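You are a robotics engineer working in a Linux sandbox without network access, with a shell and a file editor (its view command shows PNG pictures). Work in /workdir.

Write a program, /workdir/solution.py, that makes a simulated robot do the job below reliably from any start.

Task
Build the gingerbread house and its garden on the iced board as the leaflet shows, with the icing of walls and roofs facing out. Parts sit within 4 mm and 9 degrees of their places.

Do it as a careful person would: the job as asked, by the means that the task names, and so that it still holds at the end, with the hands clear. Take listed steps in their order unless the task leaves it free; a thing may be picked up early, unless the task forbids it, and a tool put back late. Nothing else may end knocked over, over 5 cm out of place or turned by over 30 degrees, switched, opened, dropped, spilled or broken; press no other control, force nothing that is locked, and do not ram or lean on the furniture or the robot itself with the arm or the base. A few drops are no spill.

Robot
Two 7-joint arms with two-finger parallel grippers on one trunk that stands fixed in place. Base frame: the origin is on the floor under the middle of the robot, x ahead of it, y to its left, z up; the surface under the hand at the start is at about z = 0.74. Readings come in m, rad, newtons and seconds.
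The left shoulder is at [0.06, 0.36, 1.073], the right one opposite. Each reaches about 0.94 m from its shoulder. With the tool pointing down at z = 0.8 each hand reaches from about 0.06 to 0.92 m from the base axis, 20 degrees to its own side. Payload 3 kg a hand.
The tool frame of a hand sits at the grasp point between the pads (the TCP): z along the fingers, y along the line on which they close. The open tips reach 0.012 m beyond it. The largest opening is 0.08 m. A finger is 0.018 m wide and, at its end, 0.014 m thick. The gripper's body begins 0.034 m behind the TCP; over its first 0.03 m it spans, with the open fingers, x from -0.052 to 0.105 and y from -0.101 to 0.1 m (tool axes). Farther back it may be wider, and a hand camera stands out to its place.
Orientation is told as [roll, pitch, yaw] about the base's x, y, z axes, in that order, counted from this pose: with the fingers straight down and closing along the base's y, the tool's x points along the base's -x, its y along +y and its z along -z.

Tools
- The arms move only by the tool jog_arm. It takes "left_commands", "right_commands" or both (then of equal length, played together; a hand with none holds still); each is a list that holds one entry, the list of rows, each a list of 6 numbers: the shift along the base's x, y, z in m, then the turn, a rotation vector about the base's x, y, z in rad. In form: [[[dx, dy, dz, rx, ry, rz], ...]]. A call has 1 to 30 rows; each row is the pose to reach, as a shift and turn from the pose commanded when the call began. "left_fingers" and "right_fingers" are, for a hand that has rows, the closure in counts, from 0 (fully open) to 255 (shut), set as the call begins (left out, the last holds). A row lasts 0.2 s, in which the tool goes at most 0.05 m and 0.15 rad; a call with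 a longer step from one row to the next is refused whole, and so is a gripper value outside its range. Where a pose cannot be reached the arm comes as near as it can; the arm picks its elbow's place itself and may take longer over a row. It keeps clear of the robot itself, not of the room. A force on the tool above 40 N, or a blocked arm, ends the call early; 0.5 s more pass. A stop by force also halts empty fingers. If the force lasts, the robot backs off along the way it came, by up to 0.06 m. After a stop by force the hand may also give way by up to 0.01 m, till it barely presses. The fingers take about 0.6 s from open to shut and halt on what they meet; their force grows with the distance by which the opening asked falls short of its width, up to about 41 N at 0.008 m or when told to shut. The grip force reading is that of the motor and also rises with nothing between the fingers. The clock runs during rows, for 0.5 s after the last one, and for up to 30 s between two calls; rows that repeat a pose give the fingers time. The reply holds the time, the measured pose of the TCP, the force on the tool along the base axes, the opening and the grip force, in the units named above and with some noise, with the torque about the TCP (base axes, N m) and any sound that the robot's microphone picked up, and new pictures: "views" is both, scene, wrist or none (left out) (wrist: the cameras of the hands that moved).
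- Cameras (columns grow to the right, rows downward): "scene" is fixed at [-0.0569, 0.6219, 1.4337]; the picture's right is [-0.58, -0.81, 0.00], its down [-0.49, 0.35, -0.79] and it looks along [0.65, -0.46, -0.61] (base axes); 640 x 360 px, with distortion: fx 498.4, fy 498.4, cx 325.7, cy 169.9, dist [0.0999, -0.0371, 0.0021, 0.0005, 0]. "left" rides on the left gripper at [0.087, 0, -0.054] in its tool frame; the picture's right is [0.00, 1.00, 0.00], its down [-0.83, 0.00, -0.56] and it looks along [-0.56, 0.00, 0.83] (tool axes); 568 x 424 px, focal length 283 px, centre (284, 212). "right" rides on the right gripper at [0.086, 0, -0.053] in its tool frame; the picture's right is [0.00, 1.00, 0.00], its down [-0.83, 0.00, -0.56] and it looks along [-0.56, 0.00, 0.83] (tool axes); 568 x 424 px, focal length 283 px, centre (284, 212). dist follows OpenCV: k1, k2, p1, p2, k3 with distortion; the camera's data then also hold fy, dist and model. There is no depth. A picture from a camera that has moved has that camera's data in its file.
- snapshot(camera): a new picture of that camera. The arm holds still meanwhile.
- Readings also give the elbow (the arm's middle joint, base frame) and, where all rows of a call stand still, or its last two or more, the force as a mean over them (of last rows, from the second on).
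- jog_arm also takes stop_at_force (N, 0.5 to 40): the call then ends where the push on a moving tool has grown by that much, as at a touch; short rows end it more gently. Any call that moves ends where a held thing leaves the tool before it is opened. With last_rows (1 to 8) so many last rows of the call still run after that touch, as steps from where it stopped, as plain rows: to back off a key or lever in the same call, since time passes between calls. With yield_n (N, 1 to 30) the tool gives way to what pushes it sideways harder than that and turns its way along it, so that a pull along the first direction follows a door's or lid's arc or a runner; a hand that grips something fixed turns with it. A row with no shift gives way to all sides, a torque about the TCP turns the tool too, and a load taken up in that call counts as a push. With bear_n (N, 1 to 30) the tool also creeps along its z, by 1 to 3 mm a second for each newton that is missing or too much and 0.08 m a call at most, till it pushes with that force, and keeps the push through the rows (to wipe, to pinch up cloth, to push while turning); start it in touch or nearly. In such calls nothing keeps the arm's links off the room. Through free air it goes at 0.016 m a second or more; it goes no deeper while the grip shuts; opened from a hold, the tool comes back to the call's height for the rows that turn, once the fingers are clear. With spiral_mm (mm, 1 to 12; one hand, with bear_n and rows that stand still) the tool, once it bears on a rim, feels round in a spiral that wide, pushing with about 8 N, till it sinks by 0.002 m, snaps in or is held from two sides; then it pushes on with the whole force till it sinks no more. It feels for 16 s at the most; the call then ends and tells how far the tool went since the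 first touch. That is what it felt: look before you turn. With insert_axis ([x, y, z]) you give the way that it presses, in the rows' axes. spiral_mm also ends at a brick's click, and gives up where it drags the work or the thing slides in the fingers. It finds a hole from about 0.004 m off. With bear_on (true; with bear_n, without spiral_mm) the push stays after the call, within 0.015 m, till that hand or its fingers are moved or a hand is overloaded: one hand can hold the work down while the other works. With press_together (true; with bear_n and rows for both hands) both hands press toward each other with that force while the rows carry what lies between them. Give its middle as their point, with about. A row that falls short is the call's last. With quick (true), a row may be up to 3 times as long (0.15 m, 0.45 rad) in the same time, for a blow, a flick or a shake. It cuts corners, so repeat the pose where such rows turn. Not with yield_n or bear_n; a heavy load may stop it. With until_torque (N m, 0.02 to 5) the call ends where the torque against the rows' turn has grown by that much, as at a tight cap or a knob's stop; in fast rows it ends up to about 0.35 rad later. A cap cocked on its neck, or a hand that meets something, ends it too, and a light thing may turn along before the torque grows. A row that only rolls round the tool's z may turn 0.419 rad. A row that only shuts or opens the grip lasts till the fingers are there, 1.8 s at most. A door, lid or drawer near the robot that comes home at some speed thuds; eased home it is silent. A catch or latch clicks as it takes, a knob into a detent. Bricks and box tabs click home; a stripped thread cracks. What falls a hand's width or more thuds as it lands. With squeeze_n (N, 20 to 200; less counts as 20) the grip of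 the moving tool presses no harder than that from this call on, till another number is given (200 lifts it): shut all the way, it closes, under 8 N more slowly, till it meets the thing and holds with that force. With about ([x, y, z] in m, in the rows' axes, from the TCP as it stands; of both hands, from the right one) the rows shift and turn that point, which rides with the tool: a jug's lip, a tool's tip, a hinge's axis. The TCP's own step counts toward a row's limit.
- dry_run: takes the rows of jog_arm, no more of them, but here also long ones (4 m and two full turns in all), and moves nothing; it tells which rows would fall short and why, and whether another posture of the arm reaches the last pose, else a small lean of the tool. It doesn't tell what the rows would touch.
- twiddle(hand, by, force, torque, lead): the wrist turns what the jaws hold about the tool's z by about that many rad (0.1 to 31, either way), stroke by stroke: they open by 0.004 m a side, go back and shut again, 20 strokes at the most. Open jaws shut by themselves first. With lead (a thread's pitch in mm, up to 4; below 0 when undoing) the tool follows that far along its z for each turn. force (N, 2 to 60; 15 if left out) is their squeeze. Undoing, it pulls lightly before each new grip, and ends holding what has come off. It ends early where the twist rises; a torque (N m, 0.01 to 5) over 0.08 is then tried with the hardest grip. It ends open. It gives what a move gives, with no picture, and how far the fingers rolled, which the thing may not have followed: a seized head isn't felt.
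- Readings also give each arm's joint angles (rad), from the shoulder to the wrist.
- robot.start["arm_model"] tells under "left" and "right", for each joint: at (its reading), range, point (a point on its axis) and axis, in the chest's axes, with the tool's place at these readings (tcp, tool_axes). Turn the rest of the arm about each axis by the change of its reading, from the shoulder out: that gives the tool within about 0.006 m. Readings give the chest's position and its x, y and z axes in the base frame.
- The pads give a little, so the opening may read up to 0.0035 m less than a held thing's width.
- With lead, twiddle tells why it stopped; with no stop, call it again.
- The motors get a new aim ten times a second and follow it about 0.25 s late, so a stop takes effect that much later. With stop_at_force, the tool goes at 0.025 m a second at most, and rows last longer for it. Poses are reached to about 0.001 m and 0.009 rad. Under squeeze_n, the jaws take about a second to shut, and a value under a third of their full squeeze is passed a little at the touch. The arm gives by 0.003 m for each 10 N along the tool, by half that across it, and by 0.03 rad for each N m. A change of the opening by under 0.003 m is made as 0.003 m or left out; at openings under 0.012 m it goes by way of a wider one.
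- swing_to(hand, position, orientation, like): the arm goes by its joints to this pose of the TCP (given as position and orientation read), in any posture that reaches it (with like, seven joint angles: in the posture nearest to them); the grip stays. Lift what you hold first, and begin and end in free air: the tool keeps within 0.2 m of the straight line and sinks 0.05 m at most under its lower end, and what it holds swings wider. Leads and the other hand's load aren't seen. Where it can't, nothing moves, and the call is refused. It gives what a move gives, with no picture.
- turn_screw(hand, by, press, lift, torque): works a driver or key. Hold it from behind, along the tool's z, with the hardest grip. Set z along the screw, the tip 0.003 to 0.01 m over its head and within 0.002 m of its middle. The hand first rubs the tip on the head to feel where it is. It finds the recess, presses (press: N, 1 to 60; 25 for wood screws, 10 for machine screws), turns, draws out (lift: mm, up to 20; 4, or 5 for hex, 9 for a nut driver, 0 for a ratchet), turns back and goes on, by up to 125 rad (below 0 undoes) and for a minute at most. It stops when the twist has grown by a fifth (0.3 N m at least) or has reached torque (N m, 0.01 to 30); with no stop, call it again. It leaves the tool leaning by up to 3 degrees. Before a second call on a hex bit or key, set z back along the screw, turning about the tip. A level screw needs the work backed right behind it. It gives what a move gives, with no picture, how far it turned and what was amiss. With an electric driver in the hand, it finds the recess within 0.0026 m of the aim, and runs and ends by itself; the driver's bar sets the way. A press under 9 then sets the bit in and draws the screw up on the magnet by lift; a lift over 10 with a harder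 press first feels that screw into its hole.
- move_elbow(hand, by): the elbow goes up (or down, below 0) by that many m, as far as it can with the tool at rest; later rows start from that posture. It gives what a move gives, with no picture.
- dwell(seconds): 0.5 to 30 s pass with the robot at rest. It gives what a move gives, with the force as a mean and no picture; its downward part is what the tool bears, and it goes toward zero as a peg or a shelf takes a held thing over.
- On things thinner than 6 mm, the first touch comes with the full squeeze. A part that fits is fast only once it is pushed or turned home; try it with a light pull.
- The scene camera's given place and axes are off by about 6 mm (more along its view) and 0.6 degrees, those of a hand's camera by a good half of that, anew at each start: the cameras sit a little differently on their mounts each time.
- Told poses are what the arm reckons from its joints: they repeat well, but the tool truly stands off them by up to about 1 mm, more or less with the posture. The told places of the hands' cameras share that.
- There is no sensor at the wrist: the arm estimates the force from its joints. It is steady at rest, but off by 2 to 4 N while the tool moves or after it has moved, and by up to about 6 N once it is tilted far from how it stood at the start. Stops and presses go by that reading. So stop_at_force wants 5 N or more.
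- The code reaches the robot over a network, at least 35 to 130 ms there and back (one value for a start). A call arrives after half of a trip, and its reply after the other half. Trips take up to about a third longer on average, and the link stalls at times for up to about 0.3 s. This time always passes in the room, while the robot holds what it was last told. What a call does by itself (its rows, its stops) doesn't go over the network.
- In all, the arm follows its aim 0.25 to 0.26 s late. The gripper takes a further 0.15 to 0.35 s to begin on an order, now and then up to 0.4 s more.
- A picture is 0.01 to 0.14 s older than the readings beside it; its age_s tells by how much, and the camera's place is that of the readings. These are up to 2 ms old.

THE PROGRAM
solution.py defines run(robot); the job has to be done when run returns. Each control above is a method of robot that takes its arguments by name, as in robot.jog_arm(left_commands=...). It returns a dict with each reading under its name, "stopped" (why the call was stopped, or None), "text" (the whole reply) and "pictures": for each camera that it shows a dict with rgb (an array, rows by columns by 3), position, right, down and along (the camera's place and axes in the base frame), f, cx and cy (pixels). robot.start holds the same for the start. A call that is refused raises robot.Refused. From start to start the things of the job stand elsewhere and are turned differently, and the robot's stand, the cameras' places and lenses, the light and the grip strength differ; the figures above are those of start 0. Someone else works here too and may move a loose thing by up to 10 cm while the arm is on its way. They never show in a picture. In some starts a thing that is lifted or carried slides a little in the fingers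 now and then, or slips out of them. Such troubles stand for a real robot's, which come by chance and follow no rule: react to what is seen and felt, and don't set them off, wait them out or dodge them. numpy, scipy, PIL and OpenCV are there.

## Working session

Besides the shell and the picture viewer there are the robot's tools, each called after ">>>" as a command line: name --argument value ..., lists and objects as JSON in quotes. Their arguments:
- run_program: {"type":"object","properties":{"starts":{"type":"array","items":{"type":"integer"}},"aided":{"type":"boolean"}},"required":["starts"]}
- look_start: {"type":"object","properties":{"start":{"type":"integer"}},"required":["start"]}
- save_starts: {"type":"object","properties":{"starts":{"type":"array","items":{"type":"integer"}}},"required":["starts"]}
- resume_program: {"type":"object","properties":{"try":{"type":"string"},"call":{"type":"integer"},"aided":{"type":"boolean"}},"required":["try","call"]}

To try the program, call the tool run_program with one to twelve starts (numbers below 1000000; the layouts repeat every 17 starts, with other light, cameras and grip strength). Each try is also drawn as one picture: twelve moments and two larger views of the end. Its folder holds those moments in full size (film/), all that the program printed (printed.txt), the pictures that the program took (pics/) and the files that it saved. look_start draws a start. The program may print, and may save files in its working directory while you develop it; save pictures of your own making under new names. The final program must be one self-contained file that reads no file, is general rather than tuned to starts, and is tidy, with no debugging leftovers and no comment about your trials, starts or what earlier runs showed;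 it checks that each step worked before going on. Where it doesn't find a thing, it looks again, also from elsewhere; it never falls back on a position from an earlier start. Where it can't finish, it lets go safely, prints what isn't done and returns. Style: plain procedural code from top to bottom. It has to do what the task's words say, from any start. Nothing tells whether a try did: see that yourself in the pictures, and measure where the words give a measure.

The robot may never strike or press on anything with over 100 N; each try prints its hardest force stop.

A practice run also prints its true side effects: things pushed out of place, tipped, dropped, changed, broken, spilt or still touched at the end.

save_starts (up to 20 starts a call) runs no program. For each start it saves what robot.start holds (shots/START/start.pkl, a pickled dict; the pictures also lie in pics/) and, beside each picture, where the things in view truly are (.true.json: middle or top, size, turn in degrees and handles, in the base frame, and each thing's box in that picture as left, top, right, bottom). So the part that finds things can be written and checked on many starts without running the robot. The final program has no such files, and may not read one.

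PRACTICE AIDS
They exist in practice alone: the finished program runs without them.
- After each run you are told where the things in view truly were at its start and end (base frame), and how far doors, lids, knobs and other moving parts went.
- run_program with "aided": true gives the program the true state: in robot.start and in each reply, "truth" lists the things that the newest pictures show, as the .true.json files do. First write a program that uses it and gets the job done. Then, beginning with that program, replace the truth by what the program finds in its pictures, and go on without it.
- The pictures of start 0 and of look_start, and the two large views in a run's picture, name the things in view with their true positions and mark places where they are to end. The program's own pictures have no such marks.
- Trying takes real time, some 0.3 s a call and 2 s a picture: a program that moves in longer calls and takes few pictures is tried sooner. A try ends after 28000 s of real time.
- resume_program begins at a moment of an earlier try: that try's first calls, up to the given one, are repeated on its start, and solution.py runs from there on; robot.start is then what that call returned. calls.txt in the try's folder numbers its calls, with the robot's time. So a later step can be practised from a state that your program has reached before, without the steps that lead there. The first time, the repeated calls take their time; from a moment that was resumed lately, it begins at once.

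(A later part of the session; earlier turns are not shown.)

```bash
cd /workdir && cat src/g_plan.py
```

```text
# ---------------------------------------------------------------------------------------------------
# Choosing grips. A grip is the tool's pose in the part's frame. A stop is a pose of the part in which
# it is taken up or let go. A hold is a hand with a grip, at a stop.
# ---------------------------------------------------------------------------------------------------

STAND_OFF = 55 * MM               # how far back along the fingers a hand waits and looks before it grips
SPARE = 12 * MM                   # how much wider than the part the fingers open to take it
RELEASE = 7 * MM                  # and to let it go
HOVER = 20 * MM                   # how far a carried part stays above the height from which it goes straight down
AWKWARD = 6                       # the cost from which a part is rather set down and taken anew
PAD = np.stack(np.meshgrid(np.linspace(-8, 8, 7), 0, np.linspace(-9, 9, 7)), -1).reshape(-1, 3) * MM


def tool_frames(closing):
    """The tool's rotations that close along this line, one for each way of coming at it."""
    first = unit(np.cross(closing, (0, 1, 0) if abs(closing[1]) < 0.9 else (1, 0, 0)))
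    for angle in np.arange(0, 360, 15) * DEG:
        z = np.cos(angle) * first + np.sin(angle) * np.cross(closing, first)
        for y in (closing, -closing):
            yield np.c_[np.cross(y, z), y, z]


def face_grips(shape):
    """Grips on a plate's two faces, with their widths and costs."""
    solid = shape["solids"][0]
    for rotation in tool_frames(np.array([0.0, 1.0, 0.0])):
        local = (shape["skin"] - shape["middle"]) @ rotation
        for side in np.arange(-7, 8) * 9 * MM:
            strip = local[np.abs(local[:, 0] - side) < 6 * MM, 2]
            for depth in (2, 7, 13, 20) if len(strip) else ():
                grip = frame(rotation, shape["middle"] + rotation @ (side, 0, strip.min() + depth * MM))
                cover = np.mean(outline_distance(solid, carry(grip, PAD)) < 0)
                if cover > 0.4:
                    yield grip, 6 * MM, 1.5 * (1 - cover) ** 2 + 0.025 * max(13 - depth, 0) + 10 * abs(grip[0, 3])


def pinch_grips(shape):
    """Grips on the shape's pinches, with their widths and costs."""
    for a, b in np.array(shape["pinches"]) * MM:
        on_rim = abs(a[1]) < MM and shape["box"][1, 1] < 4 * MM
        for rotation in tool_frames(unit(b - a)):
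            depths = [(0, 3), (0, -1), (0, -4.5)] + [(-5, -5), (5, -5)] * (not on_rim)
            if on_rim and abs(rotation[1, 2]) > 0.6:
                slant = rotation[1, 0] * np.sign(rotation[1, 2])
                lowest = 10.5 * abs(rotation[1, 2]) + 9 * abs(slant)
                side = -6 * np.sign(slant) * (abs(slant) > 0.1)
                depths.append((side, (2.1 - lowest - side * slant) / abs(rotation[1, 2])))
            for side, depth in depths:
                grip = frame(rotation, (a + b) / 2 + rotation @ (side, 0, depth) * MM)
                lever = np.linalg.norm(np.cross((a + b) / 2 - shape["middle"], rotation[:, 1]))
                yield grip, np.linalg.norm(b - a), 0.8 * on_rim + 0.07 * (3 - depth) + 0.05 * abs(side) + 6 * lever


def pad_width(shape, grip):
    """How wide the shape is between the pads."""
    local = carry(inverse(grip), shape["skin"])
    return np.ptp(local[(np.abs(local[:, ::2]) < (9 * MM, 10 * MM)).all(1), 1])


def grips_of(shape):
    """All grips in which the hand touches the shape with its pads only."""
    if "grips" not in shape:
        own = SimpleNamespace(points=shape["skin"], margins=np.zeros(len(shape["skin"])), table=-1, slabs=())
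        options = list(pinch_grips(shape)) + (list(face_grips(shape)) if shape["plate"] else [])
        shape["grips"] = [SimpleNamespace(grip=grip, width=pad_width(shape, grip) if "soft" in shape else width, cost=cost)
                          for grip, width, cost in options
                          if boxes_clearance(own, grip @ shift(z=1.2 * MM), hand_boxes(width + 2 * MM), MM) > 0.25 * MM
                          and boxes_clearance(own, grip @ shift(z=-12 * MM), hand_boxes(width + SPARE), 2 * MM) > MM]
    return shape["grips"]


def make_stop(pose, rise, spare, cost=0, up=UP):
    return SimpleNamespace(pose=pose, rise=rise, up=up, lift=(rise + HOVER) * up, spare=spare, cost=cost)


def source_stops(job, part):
    """The poses in which the resting part can be taken. An upright plate may be tipped a little by the fingers."""
    pose, shape = part["pose"], part["shape"]
    rise = max([10 * MM] + [each["rise"] for each in STEPS if each["kind"] == part["kind"]
                            and np.linalg.norm((job.board["pose"] @ each["pose"] - pose)[:2, 3]) < 0.03])
    if is_round(shape):
        pose = pose @ turn(z=np.arctan2(-pose[2, 0], pose[2, 1]))
        return [make_stop(pose @ twin, rise, SPARE) for twin in shape["twins"]]
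    if not (shape["plate"] and pose[2, 2] > 0.93 and pose[2, 3] < job.table + BOARD_HEIGHT - 4 * MM):
        return [make_stop(pose, rise, SPARE)]
    lean = np.arctan2(pose[2, 1], pose[2, 2])
    stops = []
    for angle in np.array([0, -5, 5, -9, 9]) * DEG:
        tipped, change = pose @ turn(x=angle - lean), abs(angle - lean)
        spare = SPARE + 2 * change * shape["box"][1, 2]
        stops.append(make_stop(tipped, rise, spare, 0.1 * abs(angle) / DEG + 0.02 * change / DEG, tipped[:3, 2]))
    return stops


def goal_stops(shape, goal, rise):
    """The poses in which the part may be let go at its goal. A gumdrop may fall the last bit into its hole."""
    falls = (0, 2.5 * MM, 5 * MM) if is_round(shape) else (0,)
    return [make_stop(shifted(goal @ twin, fall * UP), rise - fall, RELEASE, 100 * fall + (k > 0 and shape["plate"]))
            for k, twin in enumerate(shape["twins"]) for fall in falls]


def waiting_stops(job, part, around):
    """Free places off the board where the part can wait: for a plate, where plates stood in the racks."""
    shape = part["shape"]
    if shape["plate"]:
        poses = [stand @ shift(x=along * MM) @ facing for stand in job.stands for along in (0, -12, 12)
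                 for facing in (np.eye(4), ABOUT_FACE)]
    else:
        rest = turn(x=-90 * DEG) if part["kind"] == "roof" else np.eye(4)
        spots = job.random.uniform((-0.14, -0.36, -np.pi), (0.05, 0.36, np.pi), (120, 3))
        poses = np.array([job.board["pose"] @ shift(x, y) @ turn(z=yaw) @ rest for x, y, yaw in spots if abs(y) > 0.18])
        poses[:, 2, 3] += job.table - lowest_corner(shape, poses)
    body = shape["box"][None] + ((0, 0, 10 * MM * shape["plate"]), (0, 0, 0))
    loose = SimpleNamespace(points=around.points, margins=around.margins, table=-1, slabs=around.slabs)
    return [make_stop(pose, 8 * MM * shape["plate"], RELEASE) for pose in poses
            if boxes_clearance(loose, pose, body) > (1.5 if shape["plate"] else 15) * MM]


def room_taken(job, hold, shape):
    """Points with margins that mark the room which a hold needs for its hand, its arm and its part."""
    arm, stop = job.arms[hold.hand], hold.stop
    tool = stop.pose @ hold.grip
    tools = np.array([tool, shifted(tool, stop.lift), tool @ shift(z=-STAND_OFF)])
    balls = link_balls(arm, solve_joints(arm, tools, np.tile(hold.joints, (3, 1)))[0])
    groups = [group for pose in tools for group in hand_points(pose, hold.width + stop.spare)]
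    return groups + [(carry(shifted(stop.pose, stop.lift), shape["skin"]), 15 * MM), (balls.reshape(-1, 3), LINK_RADIUS)]


def near(around, point, radius):
    keep = np.linalg.norm(around.points - point, axis=1) < radius + around.margins
    keep[0] = True
    return SimpleNamespace(points=around.points[keep], margins=around.margins[keep], table=around.table, slabs=around.slabs)


def stop_clearance(around, tool, width, stop):
    """The hand's clearance where it takes or leaves a part: on its way in and out, and while it lifts the part."""
    wide, shut = hand_boxes(width + stop.spare), hand_boxes(width)
    tests = [(tool @ shift(z=-back), wide) for back in (0, 12 * MM, 30 * MM, STAND_OFF)]
    tests += [(shifted(tool, stop.lift * share), shut) for share in (0.25, 0.6, 1)]
    least = np.inf
    for pose, boxes in tests:
        least = min(least, boxes_clearance(around, pose, boxes, 8 * MM))
        if least < -MM:
            break
    return least


def holds_at(job, hand, grips, stops, around, needed=0.6 * MM):
    """For each of the grips that serves at one of the stops, the best such hold, under the grip's number."""
    tools = (np.array([stop.pose for stop in stops])[:, None] @ np.array([each.grip for each in grips])).reshape(-1, 4, 4)
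    at, number = np.divmod(np.arange(len(tools)), len(grips))
    corners = placed_points(tools, hand_boxes(0)[:, BOX_CORNERS, [0, 1, 2]].reshape(-1, 3))
    keep = np.flatnonzero((tools[:, 2, 2] < 0.1) & (corners[..., 2] > floor_height(job, corners) + needed).all(1))
    cost, joints = np.full(len(tools), np.inf), np.zeros((len(tools), 7))
    joints[keep], strain = solve_joints(job.arms[hand], tools[keep])
    cost[keep] = np.array([stop.cost for stop in stops])[at[keep]] + 0.6 * strain + 0.7 * (1 + tools[keep, 2, 2])
    for moved in (tools @ shift(z=-STAND_OFF), shifted(tools, np.array([stop.lift for stop in stops])[at])):
        keep = np.flatnonzero(np.isfinite(cost))
        cost[keep] += 0.1 * solve_joints(job.arms[hand], moved[keep], joints[keep])[1]
    cost += setbacks_at(job, hand, tools, 15 * MM)
    zones = [near(around, stop.pose[:3, 3], 0.35) for stop in stops]
    balls = link_balls(job.arms[hand], joints)
    holds, tried = {}, np.zeros(len(grips), int)
    for k in np.argsort(cost)[:np.isfinite(cost).sum()]:
        g, stop = number[k], stops[at[k]]
        if g in holds and (cost[k] + grips[g].cost > holds[g].cost or tried[g] > 4):
            continue
        gap = stop_clearance(zones[at[k]], tools[k], grips[g].width, stop)
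        if gap > needed and links_clearance(zones[at[k]], balls[k]) > 5 * MM:
            tried[g] += 1
            total = cost[k] + grips[g].cost + 1.5 * (1 - gap / (8 * MM)) ** 3
            if g not in holds or total < holds[g].cost:
                holds[g] = SimpleNamespace(hand=hand, grip=grips[g].grip, width=grips[g].width, cost=total, stop=stop,
                                           joints=joints[k], gap=gap)
    return holds


def hands_fit_together(giver, taker):
    """Whether both hands have room on the part, also while the one comes and the other goes."""
    if giver.grip[:3, 2] @ taker.grip[:3, 2] > 0.6:
        return False
    for still, moving in ((giver, taker), (taker, giver)):
        around = gather(-1, hand_points(still.grip, still.width + SPARE))
        boxes = hand_boxes(moving.width + SPARE)
        for back, needed in ((0, 3 * MM), (0.02, 3 * MM), (STAND_OFF, HANDS_APART + 3 * MM)):
            if boxes_clearance(around, moving.grip @ shift(z=-back), boxes, needed) < needed:
                return False
    return True


def find_meeting(job, part, giver, taker, around):
    """A pose of the part, low over a free place, at which it can pass from one hold to the other."""
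    if not hands_fit_together(giver, taker):
        return None
    shape, count = part["shape"], 6000
    poses = np.tile(np.eye(4), (count, 1, 1))
    poses[:, :3, :3] = Rotation.from_quat(job.random.normal(size=(count, 4))).as_matrix()
    spots = carry(job.board["pose"], job.random.uniform((-0.11, -0.32, 0.04), (0, 0.32, 0.24), (count, 3)))
    poses = shifted(poses, spots) @ shift(*-shape["middle"])
    fingers = {hold.hand: (poses @ hold.grip)[:, :3, 2] for hold in (giver, taker)}
    keep = (np.maximum(fingers["left"][:, 2], fingers["right"][:, 2]) < 0.25) & (fingers["left"][:, 1] < fingers["right"][:, 1])
    poses, spots = poses[keep], spots[keep]
    standing = around.points[around.points[:, 2] > job.table + BOARD_HEIGHT + 4 * MM][::20]
    crowd = np.exp(-np.sum((spots[:, None, :2] - standing[:, :2]) ** 2, 2) / 0.07 ** 2).max(1, initial=0)
    cost, balls = 4 * (spots[:, 2] - job.table) + crowd, {}
    for hold in (giver, taker):
        joints, strain = solve_joints(job.arms[hold.hand], poses @ hold.grip)
        cost += strain + 0.3 * (1 + fingers[hold.hand][keep, 2])
        cost += 0.3 * solve_joints(job.arms[hold.hand], poses @ hold.grip @ shift(z=-STAND_OFF), joints)[1]
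        balls[hold.hand] = link_balls(job.arms[hold.hand], joints)
    for k in np.argsort(cost)[:min(np.isfinite(cost).sum(), 60)]:
        gaps = [boxes_clearance(around, poses[k], shape["box"][None])]
        for hold, other in ((giver, taker), (taker, giver)):
            tool = poses[k] @ hold.grip
            arm = gather(job.table, [(balls[other.hand][k], LINK_RADIUS + 20 * MM)])
            for zone in (around, arm):
                gaps += [boxes_clearance(zone, tool @ shift(z=-back), hand_boxes(FULL_OPENING)) for back in (0, STAND_OFF)]
                gaps.append(links_clearance(zone, balls[hold.hand][k]))
        if min(gaps) > 20 * MM:
            return poses[k]
    return None


def varied(holds, count):
    """The cheapest of the holds that differ clearly from each other."""
    kept = []
    for hold in sorted(holds, key=lambda each: each.cost):
        if len(kept) < count and not any(
                other.hand == hold.hand and (np.abs(other.grip - hold.grip)[:3] < (0.3, 0.3, 0.3, 14 * MM)).all() for other in kept):
            kept.append(hold)
    return kept


def carrying(job, starts, stops, around, needed=0.6 * MM):
    """The cheapest plan in which one of the holds takes the part to one of the stops, or None."""
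    plans = []
    for hand in HANDS:
        own = [hold for hold in starts if hold.hand == hand]
        for number, last in holds_at(job, hand, own, stops, around, needed).items() if own and stops else ():
            plans.append(SimpleNamespace(first=own[number], last=last, cost=last.cost))
    return min(plans, key=lambda plan: plan.cost, default=None)


def by_way_of_a_rest(job, part, starts, ends, around):
    """The cheapest plan that sets the part down where one of the last holds can take it up, or None."""
    plans = []
    for stop in waiting_stops(job, part, around)[:60]:
        plan = carrying(job, starts, [stop], around)
        again = plan and carrying(job, ends, source_stops(job, dict(part, pose=stop.pose)), around, 2 * MM)
        if again:
            plans.append((plan.cost + again.cost, plan))
    return min(plans, key=lambda pair: pair[0])[1] if plans else None


def by_passing(job, part, starts, ends, around):
    """The cheapest plan that passes the part from one of the first holds to one of the last, or None."""
    pairs = sorted(((a, b) for a in starts for b in ends if a.hand != b.hand), key=lambda pair: pair[0].cost + pair[1].cost)
    for giver, taker in pairs:
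        meeting = find_meeting(job, part, giver, taker, around)
        if meeting is not None:
            return SimpleNamespace(first=giver, last=None, taker=taker, meeting=meeting)
    return None


def by_passing_twice(job, part, starts, ends, around):
    """A plan that passes the part to a hold from which it can be passed back to one of the last holds, or None."""
    for hand in HANDS:
        givers, takers = [[hold for hold in holds if hold.hand == hand][:12] for holds in (starts, ends)]
        between = [SimpleNamespace(hand=OTHER[hand], **vars(each)) for each in grips_of(part["shape"])]
        for middle in varied(between, 200) if givers and takers else ():
            if any(hands_fit_together(giver, middle) for giver in givers) and by_passing(job, part, [middle], takers, around):
                plan = by_passing(job, part, givers, [middle], around)
                if plan:
                    return plan
    return None


def find_plan(job, part, stops, without=()):
    """The next leg of the part's way to one of the stops: a first hold, and a last hold or a meeting of the hands."""
    around = surroundings(job, [part, *without])
    grips = grips_of(part["shape"])
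    starts = [SimpleNamespace(hand=hand, grip=inverse(job.in_hand[hand]), width=job.width[hand], cost=0)
              for hand in HANDS if job.held[hand] is part]
    needed = -0.5 * MM if starts else 0.6 * MM
    starts = starts or [hold for hand in HANDS for hold in holds_at(job, hand, grips, source_stops(job, part), around).values()]
    direct = carrying(job, starts, stops, around, needed)
    if not starts or not stops or (direct and direct.cost < AWKWARD):
        return direct
    ends = varied([hold for hand in HANDS for hold in holds_at(job, hand, grips, stops, around).values()], 60)
    starts = varied(starts, 40)
    return (by_way_of_a_rest(job, part, starts, ends, around) or direct or by_passing(job, part, starts, ends, around)
            or by_passing_twice(job, part, starts, ends, around))


def clearing_plan(job, part, stops, spare):
    """Where spare parts are in the part's way: one of them, and a plan that sets it aside. Else None twice."""
    places = np.array([middle_of(part)] + [stop.pose[:3, 3] for stop in stops[:1]])
    others = sorted(((np.linalg.norm(places - middle_of(other), axis=1).min(), k) for k, other in enumerate(spare)
                     if other is not part))
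    others = [spare[k] for distance, k in others[:5] if distance < 0.25]
    for count in range(1, len(others) + 1):
        plan = find_plan(job, part, stops, others[:count])
        if plan is None:
            continue
        room = [group for hold in (plan.first, plan.last) if hasattr(hold, "stop")
                for group in room_taken(job, hold, part["shape"])]
        room = gather(-1, room)
        for other in sorted(others[:count], key=lambda each: boxes_clearance(room, each["pose"], each["shape"]["box"][None])):
            aside = [stop for stop in waiting_stops(job, other, surroundings(job, [other]))
                     if boxes_clearance(room, stop.pose, other["shape"]["box"][None]) > 10 * MM
                     and gap_between(stop.pose, other["pose"])[0] > 0.03]
            plan = find_plan(job, other, aside)
            if plan:
                return other, plan
    return None, None
```

```bash
cd /workdir && cat src/z_main.py src/i_work.py
```

```text
# ---------------------------------------------------------------------------------------------------
# The job
# ---------------------------------------------------------------------------------------------------

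LEGS = 16                         # how many moves are spent on one step at the most


class Stuck(Trouble):
    """No move toward a step was found."""


def new_job(robot):
    """All that the program knows, at the start."""
    def each_hand(make):
        return {hand: make(hand) for hand in HANDS}

    start = robot.start
    job = SimpleNamespace(robot=robot, reading=start, random=np.random.default_rng(1), table=0.74,
                          board=None, leaflet=None, fixtures=[], stands=[], overview=[], watching=None,
                          parts=[dict(kind=step["kind"], shape=SHAPES[step["kind"]], pose=None) for step in STEPS],
                          held=dict.fromkeys(HANDS), in_hand={}, width={}, sag={},
                          setbacks=each_hand(lambda hand: []), arms=each_hand(lambda hand: read_arm(start, hand)),
                          mount=dict.fromkeys(HANDS, np.eye(4)), offset=dict.fromkeys(HANDS, np.zeros(3)),
                          bias=dict.fromkeys(HANDS, np.zeros(3)), balance=dict.fromkeys(HANDS, (1, 1, 1)))
    job.aim = each_hand(lambda hand: tool_pose(job, hand))
    job.lens = each_hand(lambda hand: inverse(job.aim[hand]) @ make_view(start["pictures"][hand])["told"])
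    return job


def goal_on_supports(job, step):
    """The step's goal, shifted toward where the parts that it rests on truly stand."""
    goal = job.board["pose"] @ step["pose"]
    mouth = goal[:3, 3] + step["rise"] * UP / 2
    offsets = [np.zeros(3)]
    for support in [each for each in STEPS if each["name"] in step["rests_on"]]:
        part = part_in_place(job, support)
        meant = nearest_twin(part["shape"], part["pose"], job.board["pose"] @ support["pose"])
        offsets += [carry(part["pose"] @ inverse(meant), mouth) - mouth] * 2
    return shifted(goal, np.mean(offsets, 0) * (1, 1, 0))


def is_stray(job, part):
    """Whether a part lies on the board, but not at or next to a place for its kind."""
    return floor_height(job, middle_of(part)) > job.table and not any(
        misfit(part["shape"], part["pose"], job.board["pose"] @ step["pose"])[0] < 8 * MM
        for step in STEPS if step["kind"] == part["kind"])


def spare_parts(job):
    placed = [part_in_place(job, step) for step in STEPS]
    return [part for part in resting_parts(job) if not among(part, placed)]


def next_move(job, step):
    """The part to move for this step, and its stops. What lies astray on the board is cleared off first."""
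    goal, spare = goal_on_supports(job, step), spare_parts(job)
    held = [part for part in job.held.values() if part]
    strays = sorted((part for part in spare if is_stray(job, part)), key=lambda part: -middle_of(part)[2])
    fitting = sorted((part for part in spare if part["kind"] == step["kind"]),
                     key=lambda part: np.linalg.norm(middle_of(part) - goal[:3, 3]))
    if not held + strays + fitting:
        raise Stuck(f"no {step['kind']} was found")
    part = (held + strays + fitting)[0]
    if part["kind"] == step["kind"] and all(stray is part for stray in strays):
        return part, goal_stops(part["shape"], goal, step["rise"])
    return part, waiting_stops(job, part, surroundings(job, [part]))


def look_after(job, part, lost):
    """Looks over the place where the part was last, once the hands are empty."""
    place = np.r_[middle_of(part)[:2], floor_height(job, middle_of(part)) + 0.02]
    if lost:
        part["pose"] = None
    find_parts(job, [place])


def work_on(job, step):
    """One move toward the step. After trouble in which something may have moved, the place is looked over again."""
    if missing_parts(job) and not any(job.held.values()):
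        find_parts(job, [job.board["pose"][:3, 3]])
    part, stops = next_move(job, step)
    mover, plan = part, find_plan(job, part, stops)
    if plan is None and any(job.held.values()):
        empty_hands(job)
        return look_after(job, part, True)
    if plan is None:
        mover, plan = clearing_plan(job, part, stops, spare_parts(job))
    if plan is None:
        look_after(job, part, False)
        raise Stuck(f"no way was found to move the {part['kind']}")
    try:
        move_part(job, mover, plan)
    except Trouble as trouble:
        print(f"{step['name']}: {trouble}")
        if not (isinstance(trouble, Blocked) or any(job.held.values())):
            look_after(job, mover, isinstance(trouble, Dropped))


def empty_hands(job):
    for hand in HANDS:
        if job.held[hand]:
            set_down(job, hand)


def clear_hands(job):
    for hand in HANDS + HANDS[:1]:
        park(job, hand)


def open_steps(job):
    return [step for step in STEPS if not part_in_place(job, step)]


def build(job):
    """Works through the leaflet's steps in their order, and goes back to any that has come undone."""
    legs = dict.fromkeys([step["name"] for step in STEPS], 0)
    looked_over = False
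    while True:
        undone = [step["name"] for step in open_steps(job)]
        steps = [step for step in open_steps(job) if legs[step["name"]] < LEGS and not set(step["rests_on"]) & set(undone)]
        if steps:
            legs[steps[0]["name"]] += 1
            looked_over = False
            try:
                work_on(job, steps[0])
            except Trouble as trouble:
                print(f"{steps[0]['name']}: {trouble}")
                legs[steps[0]["name"]] += 4 * isinstance(trouble, Stuck)
        elif looked_over:
            return
        else:
            views = look_around(job, job.board["pose"][:3, 3] + 0.03 * UP, ((-80, 35), (-25, 35), (10, 70)), 0.3)
            for part in resting_parts(job):
                review(job, part, views, 0.15)
            if missing_parts(job):
                find_parts(job, [job.board["pose"][:3, 3]])
            looked_over = True


def run(robot):
    job = new_job(robot)
    for stages in ((survey, build), (empty_hands,), (clear_hands,)):
        try:
            for stage in stages:
                stage(job)
        except Trouble as trouble:
            print(trouble)
    undone = [step["name"] for step in (open_steps(job) if job.board else STEPS)]
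    print("Not done: " + ", ".join(undone) if undone else "The house and its garden are built.")
# ---------------------------------------------------------------------------------------------------
# Taking, passing and placing a part
# ---------------------------------------------------------------------------------------------------

ABOVE_MOUTH = 3 * MM              # where a part stops for a last look before it goes in
ABOVE_SEAT = 0.6 * MM             # where it is let go: a part that is pressed down springs over
STIFFNESS = 13.5 / MM             # newtons by which a part is squeezed thinner, unless it is held by its faces
FEEL = np.array([(0, 0), (0, 1), (0, -1), (1, 0), (-1, 0), (0, 0), (1, 1), (-1, -1), (1, -1), (-1, 1),
                 (0, 2), (0, -2), (2, 0), (-2, 0)]) * 0.9 * MM


def watch(job, hold, shape, also=None):
    """Aims the free hand's camera at the hold's stop, from another side than the camera of the hand that works there."""
    hand, stop = OTHER[hold.hand], hold.stop
    tool = stop.pose @ hold.grip
    keep_off = [gather(job.table, room_taken(job, each, shape)) for each in (hold, also) if each]
    target = carry(stop.pose, shape["middle"]) + stop.up * stop.rise / 2
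    cameras = cameras_around(target, np.array([0.19, 0.24, 0.3, 0.38]))
    own = unit(target - (tool @ job.lens[hold.hand])[:3, 3])
    cost = 1.5 * (cameras.along @ own) ** 2 + 1.5 * np.abs(np.log(cameras.distance / 0.19)) + 0.1 * np.abs(cameras.roll)
    cost += np.abs(cameras.dip - 35 * DEG) + shape["plate"] * (1 - np.abs(cameras.along @ stop.pose[:3, 1]))
    points = carry(shifted(stop.pose, stop.up * (stop.rise + ABOVE_MOUTH)), shape["skin"][::7])
    points = np.vstack([points, points - stop.up * stop.rise])
    blockers = [(thing["shape"]["faces"], thing["pose"]) for thing in parts_near(job, target, 0.2)]
    blockers.append(([face for box in hand_boxes(hold.width) for face in box_faces(box)], shifted(tool, stop.up * stop.rise)))
    if not (aim_camera(job, hand, cameras, cost, points, blockers, keep_off) or park(job, hand)):
        raise Blocked(f"the {hand} hand cannot make way")
    job.watching = hand, job.aim[hand], stop.pose


def is_watching(job, hold):
    return (job.watching and job.watching[0] == OTHER[hold.hand] and gap_between(job.watching[2], hold.stop.pose)[0] < 0.01
            and gap_between(job.watching[1], job.aim[job.watching[0]])[0] < 0.01)


def fit_held(job, hand, views):
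    """Fits the part that the hand holds. It may have slid and turned between the pads."""
    part, shape = job.held[hand], job.held[hand]["shape"]
    if job.width[hand] > 7 * MM:
        squeezed = min(job.reading[hand + "_grasp_force"], SQUEEZE) / STIFFNESS
        shape = squashed(shape, inverse(job.in_hand[hand]), 1 - squeezed / job.width[hand])
    tool = shifted(tool_pose(job, hand), job.sag[hand])
    play = 1 if job.width[hand] < 7 * MM else 3
    spread = np.array([4 * MM, play * 0.3 * MM, 4 * MM, play * 0.005, 0.07, play * 0.005])
    fit = tracked_fit(job, shape, tool @ job.in_hand[hand], [in_scene(job, view, [part]) for view in views], spread, tool, 20)
    if is_doubtful(fit):
        raise Trouble(f"the {part['kind']} is not seen well in the {hand} hand")
    part["pose"], job.in_hand[hand] = fit.pose, inverse(tool) @ fit.pose


def both_views(job, hand):
    return [on_board(job, take_view(job, each)) for each in (hand, OTHER[hand])]


def measure_held(job, hand):
    """Sees with both cameras where the held part is against the board."""
    views = both_views(job, hand)
    job.sag[hand] = views[0]["sag"]
    fit_held(job, hand, views)


def grip_gently(job, hand, width):
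    """Closes the fingers to a little under a soft part's width, or under what is left of it. Gives whether they hold it."""
    for under in (2 * MM, 4 * MM):
        if set_opening(job, hand, width - under) > width - under + 0.7 * MM and job.reading[hand + "_grasp_force"] > 2:
            return job.reading[hand + "_opening"] < width + 2.5 * MM
        set_opening(job, hand, width + 4 * MM)
    return False


def close_on(job, part, hold, tool):
    """Comes in along the fingers, with care, and shuts them on the part."""
    hand = hold.hand
    stopped = follow(job, hand, [tool @ shift(z=-35 * MM), tool @ shift(z=-15 * MM)], 5 * MM, stop_at_force=TOUCH)
    stopped = stopped or follow(job, hand, [tool], 2 * MM, stop_at_force=TOUCH)
    if stopped and gap_between(job.aim[hand], tool)[0] < 4 * MM:
        stopped = follow(job, hand, [job.aim[hand] @ shift(z=-0.7 * MM)], 2 * MM)
    if not stopped:
        if (grip_gently(job, hand, hold.width) if "soft" in part["shape"]
                else -4.5 * MM < set_opening(job, hand, 0) - hold.width < 2.5 * MM):
            short = (inverse(tool_pose(job, hand)) @ tool)[:3, 3] * (1, 0, 1)
            job.held[hand], job.width[hand], job.sag[hand] = part, hold.width, np.zeros(3)
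            job.in_hand[hand] = shifted(inverse(hold.grip), short)
            return
        set_opening(job, hand, hold.width + SPARE)
    follow(job, hand, [tool @ shift(z=-STAND_OFF)], 10 * MM)
    raise Trouble(f"the {hand} hand did not get hold of the {part['kind']}: {stopped or 'wrong width'}")


def approach(job, hold, pose):
    """Takes the hand to where it waits before it grips the part at this pose, with the fingers just wide enough."""
    spare = hold.stop.spare if hasattr(hold, "stop") else SPARE
    travel(job, hold.hand, pose @ hold.grip @ shift(z=-STAND_OFF), min(hold.width + spare, FULL_OPENING))


def take(job, part, hold):
    """Looks at the resting part from close by, grips it and lifts it."""
    hand, stop, shape = hold.hand, hold.stop, part["shape"]
    views = [in_scene(job, take_view(job, hand), [part])]
    spread = np.array([2 * MM, 2 * MM, 0.5 * MM, 0.015, 0.015, 0.03])
    fit = tracked_fit(job, shape, part["pose"], views, spread, shift(*middle_of(part)), 6)
    if is_doubtful(fit) or misfit(shape, fit.pose, part["pose"])[0] > 5 * MM:
        raise Trouble(f"the {part['kind']} is not where it was")
    change = fit.pose @ inverse(part["pose"])
    if is_round(shape):
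        change = shift(*carry(change, middle_of(part)) - middle_of(part))
    part["pose"] = change @ part["pose"]
    if is_racked(job, part):
        job.stands.append(shift(*part["pose"][:2, 3], job.table + RACK_FLOOR) @ turn(z=heading_of(part["pose"])))
    close_on(job, part, hold, change @ stop.pose @ hold.grip)
    stopped = follow(job, hand, [shifted(job.aim[hand], stop.lift)], 5 * MM, stop_at_force=2 * TOUCH)
    if stopped:
        let_go(job, hand)
        raise Trouble(f"the {part['kind']} is stuck: {stopped}")


def let_go(job, hand, spare=RELEASE):
    """Opens the fingers a little, and draws them back."""
    job.held[hand] = None
    set_opening(job, hand, job.width[hand] + spare)
    follow(job, hand, [job.aim[hand] @ shift(z=-STAND_OFF)], 8 * MM)


def set_down(job, hand):
    """Lowers the held part onto a free spot of the table, however it hangs in the fingers, and lets go."""
    part, around = job.held[hand], surroundings(job, other_than=hand)
    corners = carry(job.in_hand[hand], part["shape"]["corners"])
    room = np.array([[corners.min(0) - 15 * MM, corners.max(0) + (15 * MM, 15 * MM, 0)]])
    depth = max(corners[:, 2].max(), FINGER[0, 1, 2])
    for ahead, out, yaw in job.random.uniform((-0.13, 0.18, -1.5), (0.05, 0.45, 1.5), (150, 3)):
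        spot = np.r_[job.board["pose"][:2, 3] + (ahead, SIDE[hand] * out), job.table + depth + 6 * MM]
        tool = frame(turn(z=yaw)[:3, :3] @ FINGERS_DOWN, spot)
        if (boxes_clearance(around, tool, np.concatenate([room, hand_boxes(job.width[hand] + SPARE)])) > 5 * MM
                and try_travel(job, hand, shifted(tool, HOVER * UP))):
            break
    follow(job, hand, [shifted(job.aim[hand], (job.table + depth - job.aim[hand][2, 3]) * UP)], 2 * MM, stop_at_force=TOUCH)
    let_go(job, hand, SPARE)


def hand_over(job, part, giver, taker, meeting):
    """Passes the part from the giving hand to the taker's hold."""
    park(job, taker.hand)
    travel(job, giver, meeting @ inverse(job.in_hand[giver]))
    approach(job, taker, meeting)
    job.sag[giver] = np.zeros(3)
    fit_held(job, giver, [take_view(job, hand) for hand in (giver, taker.hand)])
    if not hands_fit_together(SimpleNamespace(grip=inverse(job.in_hand[giver]), width=job.width[giver]), taker):
        raise Trouble(f"the {part['kind']} has slid in the {giver} hand")
    close_on(job, part, taker, part["pose"] @ taker.grip)
    let_go(job, giver, SPARE)
    park(job, giver)


def bring_to(job, hand, pose):
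    """The tool's pose that brings the held part to this pose. The hand first turns, if that is worth it."""
    part = job.held[hand]
    pose = nearest_twin(part["shape"], part["pose"], pose)
    if gap_between(pose, part["pose"])[1] * part["shape"]["radius"] > 0.4 * MM:
        turned = frame(pose[:3, :3], part["pose"][:3, 3] + 1 * MM * UP) @ inverse(job.in_hand[hand])
        follow(job, hand, [turned], 5 * MM)
    return frame(job.aim[hand][:3, :3], tool_pose(job, hand)[:3, 3] + pose[:3, 3] - part["pose"][:3, 3])


def put(job, part, hold):
    """Carries the part to the hold's stop, sets it in by sight and touch, and lets go."""
    hand, stop, shape = hold.hand, hold.stop, part["shape"]
    travel(job, hand, shifted(stop.pose, stop.lift) @ inverse(job.in_hand[hand]))
    if not is_watching(job, hold):
        watch(job, hold, shape)
    measure_held(job, hand)
    around, drop = surroundings(job, [part]), stop.up * (stop.rise + ABOVE_MOUTH)
    for feel in FEEL @ turn(z=-heading_of(stop.pose))[:2, :3]:
        if stop_clearance(around, stop.pose @ inverse(job.in_hand[hand]), hold.width, stop) < -1 * MM:
            raise Trouble(f"the {part['kind']} has slid too far in the {hand} hand")
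        mouth = shifted(stop.pose, drop + feel)
        for _ in range(3):
            follow(job, hand, [bring_to(job, hand, mouth)], 4 * MM, stop_at_force=TOUCH)
            measure_held(job, hand)
            if corner_gap(shape, part["pose"], mouth) < 2 * MM:
                break
        above = bring_to(job, hand, mouth)
        if follow(job, hand, [above, shifted(above, ABOVE_SEAT * stop.up - drop)], 2 * MM, stop_at_force=TOUCH):
            follow(job, hand, [shifted(job.aim[hand], ABOVE_SEAT * UP)], 2 * MM)
        measure_held(job, hand)
        if corner_gap(shape, part["pose"], stop.pose) < 3.5 * MM:
            let_go(job, hand)
            return
        follow(job, hand, [shifted(above, 2 * MM * stop.up)], 5 * MM, stop_at_force=2 * TOUCH)
    review_around(job, stop.pose[:3, 3], both_views(job, hand))
    raise Trouble(f"the {part['kind']} does not go in")


def corner_gap(shape, pose, goal):
    """The farthest that any corner of the part is from where it should be."""
    corners = [carry(each, shape["corners"]) for each in (pose, nearest_twin(shape, pose, goal))]
    return np.linalg.norm(corners[0] - corners[1], axis=1).max()


def check_placed(job, part, hand):
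    """Sees how the part that was just let go has come to rest, and whether its neighbours have stayed."""
    views = both_views(job, hand)
    fit = tracked_fit(job, part["shape"], part["pose"], [in_scene(job, view, [part]) for view in views],
                      np.repeat([2 * MM, 0.04], 3), shift(*middle_of(part)), 8)
    if is_doubtful(fit):
        raise Trouble(f"the {part['kind']} has not stayed where it was let go")
    part["pose"] = settled(job, part["shape"], fit.pose)
    review_around(job, middle_of(part), views)


def move_part(job, part, plan):
    """Makes one leg of the part's way. Holds and viewpoints that led to trouble are noted as setbacks."""
    hand = plan.first.hand
    try:
        if not job.held[hand]:
            for each in HANDS:
                if is_twisted(job, each):
                    park(job, each)
            approach(job, plan.first, plan.first.stop.pose)
            if plan.last:
                watch(job, plan.last, part["shape"], plan.first)
            elif not park(job, OTHER[hand]):
                raise Blocked(f"the {OTHER[hand]} hand cannot make way")
            take(job, part, plan.first)
        if plan.last:
            put(job, part, plan.last)
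            check_placed(job, part, hand)
        else:
            hand_over(job, part, hand, plan.taker, plan.meeting)
    except Trouble:
        job.setbacks[hand] += [hold.stop.pose @ hold.grip for hold in (plan.first, plan.last) if hasattr(hold, "stop")]
        job.setbacks[OTHER[hand]].append(job.aim[OTHER[hand]])
        job.watching = None
        raise
```

```bash
cd /workdir && cat src/d_arm.py; cat t31.py; cat cfg.py
```

```text
# ---------------------------------------------------------------------------------------------------
# The arms: their shape, their reach and their moves
# ---------------------------------------------------------------------------------------------------

FULL_OPENING = 80 * MM
SQUEEZE = 20                      # newtons; gingerbread cracks in a harder grip
TOUCH = 7                         # newtons at which a careful move stops
FINGERS_DOWN = np.diag([-1.0, 1.0, -1.0])
PALM = np.array([[(-23, -103, -50), (23, 103, -33)], [(-35, -106, -105), (35, 106, -50)],
                 [(-53, -23, -94), (-30, 23, -42)], [(66, -24, -64), (105, 24, -41)], [(66, -24, -90), (115, 24, -60)],
                 [(30, -12, -115), (90, 12, -66)], [(-50, -50, -250), (50, 50, -105)]]) * MM
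FINGER = np.array([[(-9, 0, -10), (9, 14.5, 10.5)], [(-10.5, 0, -22), (10.5, 21, -10)],
                   [(-10.5, 0, -36), (10.5, 27, -22)]]) * MM
LINK_RADIUS = 68 * MM
HANDS_APART = 9 * MM              # what a travelling hand keeps from the other one
OUT_OF_REACH = "out of reach"
ROUTES = [(room * MM, back, rise, draw) for room, back in ((18, 0), (18, 0.06), (8, 0), (8, 0.04))
          for rise in (0, 0.02, 0.04, 0.06, 0.09, 0.12, 0.16, 0.2, 0.26) for draw in (0, 0.3)]
PARKS = [(0.55, 0.2, 0.3), (0.45, 0.3, 0.34), (0.42, 0.04, 0.3), (0.3, 0.4, 0.38)]
BOX_CORNERS = np.indices((2, 2, 2)).reshape(3, -1).T


class Dropped(Trouble):
    """The held part has left the fingers."""


def hand_boxes(opening):
    finger = FINGER + (0, min(opening, FULL_OPENING) / 2, 0)
    return np.concatenate([finger, np.sort(finger * (1, -1, 1), axis=1), PALM])


def box_points(boxes, spacing):
    grids = [np.stack(np.meshgrid(*[np.linspace(a, b, int((b - a) / spacing) + 2) for a, b in box.T]), -1)
             for box in boxes]
    return np.vstack([grid[np.isclose(grid[..., None, :], box).any((-1, -2))] for grid, box in zip(grids, boxes)])


def tool_pose(job, hand):
    rotation = Rotation.from_euler("xyz", job.reading[hand + "_orientation"]).as_matrix()
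    return frame(rotation @ FINGERS_DOWN, job.reading[hand + "_position"] + job.bias[hand])


def joint_angles(job, hand):
    return np.array(job.reading[hand + "_joint angles"])


def plain_posture(joints):
    """The same posture of the arm, with the shoulder turned back if it has swung over."""
    if abs(joints[2]) < np.pi / 2:
        return joints
    return np.r_[joints[0] - np.pi * np.sign(joints[0]), -joints[1], joints[2] - np.pi * np.sign(joints[2]), joints[3:]]


def forward(arm, joints):
    """For rows of joint angles: the tool's poses, and a point on each joint's axis with that axis."""
    moved = np.tile(np.eye(4), (len(joints), 1, 1))
    points, axes = np.zeros((2, len(joints), 7, 3))
    for k, (point, axis) in enumerate(zip(arm["points"], arm["axes"])):
        points[:, k] = moved[:, :3, :3] @ point + moved[:, :3, 3]
        axes[:, k] = moved[:, :3, :3] @ axis
        angle = (joints[:, k] - arm["at"][k])[:, None, None]
        cross = np.cross(np.eye(3), axis)
        step = np.tile(np.eye(4), (len(joints), 1, 1))
        step[:, :3, :3] += np.sin(angle) * cross + (1 - np.cos(angle)) * (cross @ cross)
        step[:, :3, 3] = point - step[:, :3, :3] @ point
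        moved = moved @ step
    return moved @ arm["tool"], points, axes


def read_arm(start, hand):
    model = start["arm_model"][hand]
    chest = frame(np.array(start["chest axes"]).T, start["chest position"])
    ranges = np.array(model["range"])
    limits = ranges + (0.1, -0.1)
    limits[3, 0], limits[5, 0] = 0.66, 0.2     # short of the stretched elbow and the stretched wrist
    return dict(at=np.array(model["at"]), limits=limits, ranges=ranges, points=carry(chest, np.array(model["point"])),
                axes=unit(np.array(model["axis"]) @ chest[:3, :3].T),
                tool=chest @ frame(Rotation.from_matrix(np.array(model["tool_axes"]).T).as_matrix(), model["tcp"]))


def solve_joints(arm, poses, joints=None, bounds="limits"):
    """Joint angles for each of the poses, and a cost of that posture: infinite where there is none."""
    low, high = arm[bounds].T
    if not len(poses):
        return np.zeros((0, 7)), np.zeros(0)
    if joints is None:
        wrist = poses[:, :3, 3] - 0.2 * poses[:, :3, 2] - arm["points"][0]
        swing = -np.arctan2(wrist[:, 1], wrist[:, 0])
        upright = poses[:, :3, :3] @ FINGERS_DOWN
        roll = np.arctan2(upright[:, 1, 0] - upright[:, 0, 1], upright[:, 0, 0] + upright[:, 1, 1]) + swing
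        middle = (low[6] + high[6]) / 2
        joints = np.tile([0, 0.4, 0, 1.8, 0, 1.0, 0], (len(poses), 1))
        joints[:, 0], joints[:, 6] = swing, (roll - middle + np.pi) % (2 * np.pi) - np.pi + middle
    joints = np.clip(joints, low, high)
    ease = np.array([1, 1, 0.25, 1, 1, 1, 1])
    solved, active = np.zeros(len(poses), bool), np.arange(len(poses))
    for _ in range(30):
        tools, points, axes = forward(arm, joints[active])
        miss = np.c_[(poses[active, :3, 3] - tools[:, :3, 3]) * 3, rotation_vector(poses[active] @ inverse(tools))]
        done = np.linalg.norm(miss, axis=1) < 0.003
        solved[active[done]] = True
        effect = np.concatenate([np.cross(axes, tools[:, None, :3, 3] - points) * 3, axes], 2)[~done]
        active, miss = active[~done], miss[~done]
        if not len(active):
            break
        weighted = effect * ease[:, None]
        step = (weighted @ np.linalg.solve(np.swapaxes(effect, 1, 2) @ weighted + 0.002 * np.eye(6),
                                           miss[..., None]))[..., 0]
        step /= np.maximum(np.abs(step).max(1, keepdims=True) / 0.4, 1)
        joints[active] = np.clip(joints[active] + step, low, high)
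    room = np.minimum(joints - low, high - joints)
    cost = np.sum(np.maximum(1 - room / 0.4, 0) ** 2, 1) + 0.15 * (joints[:, 2] ** 2 + joints[:, 4] ** 2)
    return joints, np.where(solved, cost, np.inf)


def link_balls(arm, joints):
    """For rows of joint angles, the middles of balls that cover the forearm and the wrist."""
    _, points, _ = forward(arm, joints)
    forearm = [points[:, 3] + (points[:, 5] - points[:, 3]) * share for share in np.linspace(0, 1, 6)]
    return np.stack(forearm + [points[:, 6]], 1)


def surroundings(job, without=(), other_than=None):
    """What a hand has to keep clear of: points with a margin each, and the big flat things.

    Where the hand is named, that includes the other arm. While a part is missing, it includes all the room
    in which that part could stand."""
    things = [thing for thing in standing_things(job) if not among(thing, without)]
    groups = [(carry(thing["pose"], thing["shape"]["skin"]), thing.get("margin", 0)) for thing in things]
    if other_than:
        other = OTHER[other_than]
        groups += hand_points(tool_pose(job, other), job.reading[other + "_opening"], HANDS_APART)
        groups.append((link_balls(job.arms[other], joint_angles(job, other)[None])[0], LINK_RADIUS))
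        if job.held[other]:
            groups.append((carry(job.held[other]["pose"], job.held[other]["shape"]["skin"]), 3 * MM))
    floor = job.table + UNSEEN_HEIGHT * bool(missing_parts(job))
    return gather(floor, groups, [thing for thing in things if thing["shape"]["radius"] > 0.15])


def hand_points(pose, opening, margin=2 * MM):
    boxes = hand_boxes(opening)
    return [(carry(pose, box_points(boxes[:6], 7 * MM)), margin),
            (carry(pose, box_points(boxes[6:], 18 * MM)), margin + 10 * MM)]


def gather(table, groups, slabs=()):
    groups = [(np.zeros((1, 3)), 0)] + groups
    return SimpleNamespace(points=np.vstack([points for points, _ in groups]), table=table, slabs=slabs,
                           margins=np.concatenate([np.full(len(points), margin) for points, margin in groups]))


def boxes_clearance(around, pose, boxes, horizon=25 * MM):
    """How far the boxes, given in the frame of the pose, stay from the surroundings, up to the horizon."""
    local = (around.points - pose[:3, 3]) @ pose[:3, :3]
    reach = (horizon + around.margins)[:, None]
    near = ((local > boxes[:, 0].min(0) - reach) & (local < boxes[:, 1].max(0) + reach)).all(1)
    corners = carry(pose, boxes[:, BOX_CORNERS, [0, 1, 2]].reshape(-1, 3))
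    gaps = [horizon, corners[:, 2].min() - around.table]
    gaps += [box_distance(slab["shape"]["box"][None], carry(inverse(slab["pose"]), corners)).min()
             - slab.get("margin", 0) for slab in around.slabs]
    if near.any():
        gaps.append((box_distance(boxes, local[near]) - around.margins[near]).min())
    return min(gaps)


def links_clearance(around, balls):
    gaps = np.linalg.norm(around.points[::4, None] - balls[-3:], axis=2).min(1) - around.margins[::4]
    wide = around.margins >= LINK_RADIUS
    arms = np.linalg.norm(around.points[wide, None] - balls, axis=2).min(initial=1) - LINK_RADIUS
    return min(gaps.min(), arms, balls[:, 2].min() - around.table) - LINK_RADIUS


def setbacks_at(job, hand, tools, radius):
    """For each pose of the tool, how often things have gone wrong with the hand about there."""
    return sum((np.abs(tools - tool)[:, :3] < (0.35, 0.35, 0.35, radius)).all((1, 2)) for tool in job.setbacks[hand])


def rows_to(job, hand, poses):
    """The poses as rows of a call: shifts and turns from the pose that the hand was last sent to."""
    rows = np.c_[poses[:, :3, 3] - job.aim[hand][:3, 3], rotation_vector(poses @ inverse(job.aim[hand]))]
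    for last, row in zip(rows, rows[1:]):
        long_way = row[3:] - 2 * np.pi * unit(row[3:])
        if np.linalg.norm(long_way - last[3:]) < np.linalg.norm(row[3:] - last[3:]):
            row[3:] = long_way
    return rows


def blend(a, b, share):
    rotation = turn(*rotation_vector(b @ inverse(a)) * share) @ a
    return frame(rotation[:3, :3], a[:3, 3] + (b[:3, 3] - a[:3, 3]) * share)


def subdivide(start, poses, step, swing):
    """A path from the start through the poses, in steps no longer than step that turn no more than swing."""
    path = []
    for a, b in zip([start] + list(poses), poses):
        distance, angle = gap_between(a, b)
        count = int(max(distance / step, angle / swing)) + 1
        path += [blend(a, b, (k + 1) / count) for k in range(count)]


def jog(job, hand, poses, **options):
    """One call of jog_arm. Keeps track of where the hand was sent, and of what it holds."""
    options[hand + "_commands"] = [rows_to(job, hand, poses).tolist()]
    try:
        job.reading = job.robot.jog_arm(squeeze_n=SQUEEZE, **options)
    except job.robot.Refused as refusal:
        raise Blocked(f"a move of the {hand} hand was refused: {refusal}") from None
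    now, stopped = tool_pose(job, hand), job.reading["stopped"]
    lag = np.r_[poses[-1][:3, 3] - now[:3, 3], rotation_vector(poses[-1] @ inverse(now))]
    bounds = np.repeat([0.6 * MM, 0.006], 3)
    lag = np.zeros(6) if stopped else np.clip(lag, -bounds, bounds)
    job.aim[hand] = frame((turn(*lag[3:]) @ now)[:3, :3], now[:3, 3] + lag[:3])
    part = job.held[hand]
    if part:
        part["pose"] = shifted(now @ job.in_hand[hand], job.sag[hand])
        if "left the tool" in str(stopped) or job.reading[hand + "_opening"] < 2 * MM:
            job.held[hand] = None
            raise Dropped(f"the {part['kind']} slipped out of the {hand} hand")
    return stopped


def follow(job, hand, poses, step, **options):
    """Moves the hand through the poses. Gives why it was stopped, if it was."""
    path = subdivide(job.aim[hand], poses, step, 0.11)
    while len(path):
        turned = np.linalg.norm(rows_to(job, hand, path[:30])[:, 3:], axis=1)
        count = np.argmax(turned > 2.2) if turned.max() > 2.2 else 30
        stopped = jog(job, hand, path[:count], **options)
        if stopped:
            return stopped
        if gap_between(job.aim[hand], path[:count][-1])[0] > 4 * MM or gap_between(job.aim[hand], path[:count][-1])[1] > 0.03:
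            return OUT_OF_REACH
        path = path[count:]
    return None


def set_opening(job, hand, opening):
    """Opens the fingers that far, or shuts them on what lies between them, and waits till they are there."""
    counts = int(round(255 * (1 - np.clip(opening / FULL_OPENING, 0, 1))))
    jog(job, hand, job.aim[hand][None], **{hand + "_fingers": counts})
    for _ in range(4):
        before = job.reading[hand + "_opening"]
        if opening and abs(before - opening) < 1.5 * MM:
            break
        jog(job, hand, job.aim[hand][None])
        if abs(job.reading[hand + "_opening"] - before) < 0.4 * MM:
            break
    return job.reading[hand + "_opening"]


def robot_agrees(job, hand, path):
    """Asks the robot whether it can take the hand along the path."""
    picks = np.unique(np.linspace(len(path) - 1, 0, 30).round().astype(int))
    try:
        reply = job.robot.dry_run(**{hand + "_commands": [rows_to(job, hand, path)[picks].tolist()]})
    except job.robot.Refused:
        return False
    return "fall short" not in reply["text"]


def path_is_clear(job, hand, path, seeds, around, opening, room):
    """Whether the hand, its arm and its load keep that much room along the path. They may have less at its ends."""
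    joints, cost = solve_joints(job.arms[hand], path, seeds, "ranges")
    if not np.isfinite(cost[2:]).all():
        return False
    balls, boxes, part = link_balls(job.arms[hand], joints), hand_boxes(opening), job.held[hand]
    tests = [lambda k: boxes_clearance(around, path[k], boxes), lambda k: links_clearance(around, balls[k])]
    if part:
        tests.append(lambda k: boxes_clearance(around, path[k] @ job.in_hand[hand], part["shape"]["box"][None]))
    along = np.r_[0, np.cumsum(np.linalg.norm(np.diff(path[:, :3, 3], axis=0), axis=1))]
    growth = 300 * room ** 2
    for test in tests:
        needed = np.minimum(test(0) + growth * along, test(-1) + growth * (along[-1] - along))
        needed = np.minimum(needed - 1 * MM, room)
        if test(-1) < -1 * MM or any(test(k) < needed[k] for k in np.argsort(np.abs(along - along[-1] / 2))):
            return False
    return True


def find_route(job, hand, goal, around, opening):
    """Stretches that take the hand to the goal: straight if that is free, else back, up, across and down."""
    arm, start = job.arms[hand], job.aim[hand]
    target, cost = solve_joints(arm, goal[None])
    if not np.isfinite(cost[0]):
        return None
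    now = plain_posture(joint_angles(job, hand))
    count = int(max(np.abs(target - now).max() / 0.1, gap_between(start, goal)[0] / 0.02)) + 2
    shares = np.linspace(0, 1, count + 1)[1:]
    joints = now + (target - now) * shares[:, None]
    across = forward(arm, joints)[0]
    across[-1] = goal
    lowest, asked = min(start[2, 3], goal[2, 3]), 0
    for room, back, rise, draw in ROUTES:
        backs = [pose @ shift(z=-back) for pose in (start, goal)]
        ends = [shifted(pose, max(lowest + rise - pose[2, 3], 0) * (UP + draw * unit(arm["points"][0] - pose[:3, 3])))
                for pose in backs]
        across[:, :3, 3] = ends[0][:3, 3] + (ends[1][:3, 3] - ends[0][:3, 3]) * shares[:, None]
        across[:, :3, 3] += np.outer(np.sin(np.pi * shares), unit(arm["points"][0] - across[count // 2, :3, 3])) * draw / 5
        stretches = [subdivide(start, [backs[0], ends[0]], 15 * MM, 1), across, subdivide(ends[1], [backs[1], goal], 15 * MM, 1)]
        path = np.concatenate([start[None], *stretches])
        seeds = np.concatenate([np.tile(now, (len(stretches[0]) + 1, 1)), joints, np.tile(target, (len(stretches[2]), 1))])
        if asked < 8 and path_is_clear(job, hand, path, seeds, around, opening, room):
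            asked += 1
            if robot_agrees(job, hand, path):
                thinned = across[np.unique(np.linspace(count - 1, 0, max(count // 2, 1)).round().astype(int))]
                return [backs[:1], ends[:1], list(thinned), backs[1:], [goal]]
    return None


def try_travel(job, hand, goal, opening=None):
    """Takes the hand to the goal by a clear route, if there is one. Empty fingers narrow before, or widen after."""
    now = job.reading[hand + "_opening"]
    opening = now if opening is None else opening
    route = find_route(job, hand, goal, surroundings(job, other_than=hand), min(now, opening))
    if route is None:
        return False
    if opening < now - 1 * MM:
        set_opening(job, hand, opening)
    for stretch in route:
        if gap_between(job.aim[hand], stretch[-1])[0] > 1.5 * MM or gap_between(job.aim[hand], stretch[-1])[1] > 0.015:
            stopped = follow(job, hand, stretch, 30 * MM if job.held[hand] else 45 * MM)
            if stopped:
                raise (Blocked if stopped == OUT_OF_REACH else Trouble)(f"the {hand} hand was stopped on its way: {stopped}")
    if opening > now + 1 * MM:
        set_opening(job, hand, opening)
    return True


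def park(job, hand):
    """Takes the hand to its own side, well above the table. A load stays over the table, and low."""
    shoulder = job.arms[hand]["points"][0]
    goals = [frame(FINGERS_DOWN, (shoulder[0] + ahead, shoulder[1] + SIDE[hand] * out, job.table + height))
             for ahead, out, height in PARKS]
    if job.held[hand]:
        goals = [frame(rotation, carry(job.board["pose"], np.array([-0.05, SIDE[hand] * out, 0.2])))
                 for rotation in (job.aim[hand][:3, :3], FINGERS_DOWN) for out in (0.2, 0.3)]
    parked = any(gap_between(job.aim[hand], goal)[0] < 5 * MM or try_travel(job, hand, goal) for goal in goals)
    if parked and not job.held[hand] and is_twisted(job, hand):
        untwist(job, hand)
    return parked


def is_twisted(job, hand):
    return np.abs(joint_angles(job, hand)[[0, 2, 4]]).max() > 2


def untwist(job, hand):
    """Brings the parked arm back to its usual posture."""
    usual = solve_joints(job.arms[hand], job.aim[hand][None])[0][0]
    try:
        job.reading = job.robot.swing_to(hand=hand, position=list(job.reading[hand + "_position"]),
                                         orientation=list(job.reading[hand + "_orientation"]), like=usual.tolist())
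    except job.robot.Refused:
        return
    job.aim[hand] = tool_pose(job, hand)


def travel(job, hand, goal, opening=None):
    """Takes the hand to the goal. The other hand makes way if it has to."""
    if try_travel(job, hand, goal, opening):
        return
    if not job.held[OTHER[hand]] and park(job, OTHER[hand]) and try_travel(job, hand, goal, opening):
        return
    if not (park(job, hand) and try_travel(job, hand, goal, opening)):
        raise Blocked(f"the {hand} hand finds no way")
from dev import *
import sys
for a in sys.argv[1:]:
    run,n=a.split(':');job,vs,d=load(run,f'{int(n):04d}_plan');part=job.parts[d['part']];stops=d['stops']
    for it in range(4):
        t=time.time();P=find_plan(job,part,stops);mover=part
        if P is None: mover,P=clearing_plan(job,part,stops,spare_parts(job))
        print(a,mover and mover['kind'],P and (desc(P.first),P.last and desc(P.last),P.last and P.last.stop.pose[:3,3]),round(time.time()-t))
        if P is None or mover is part or not P.last: break
        mover['pose']=P.last.stop.pose
CAP=2700
```

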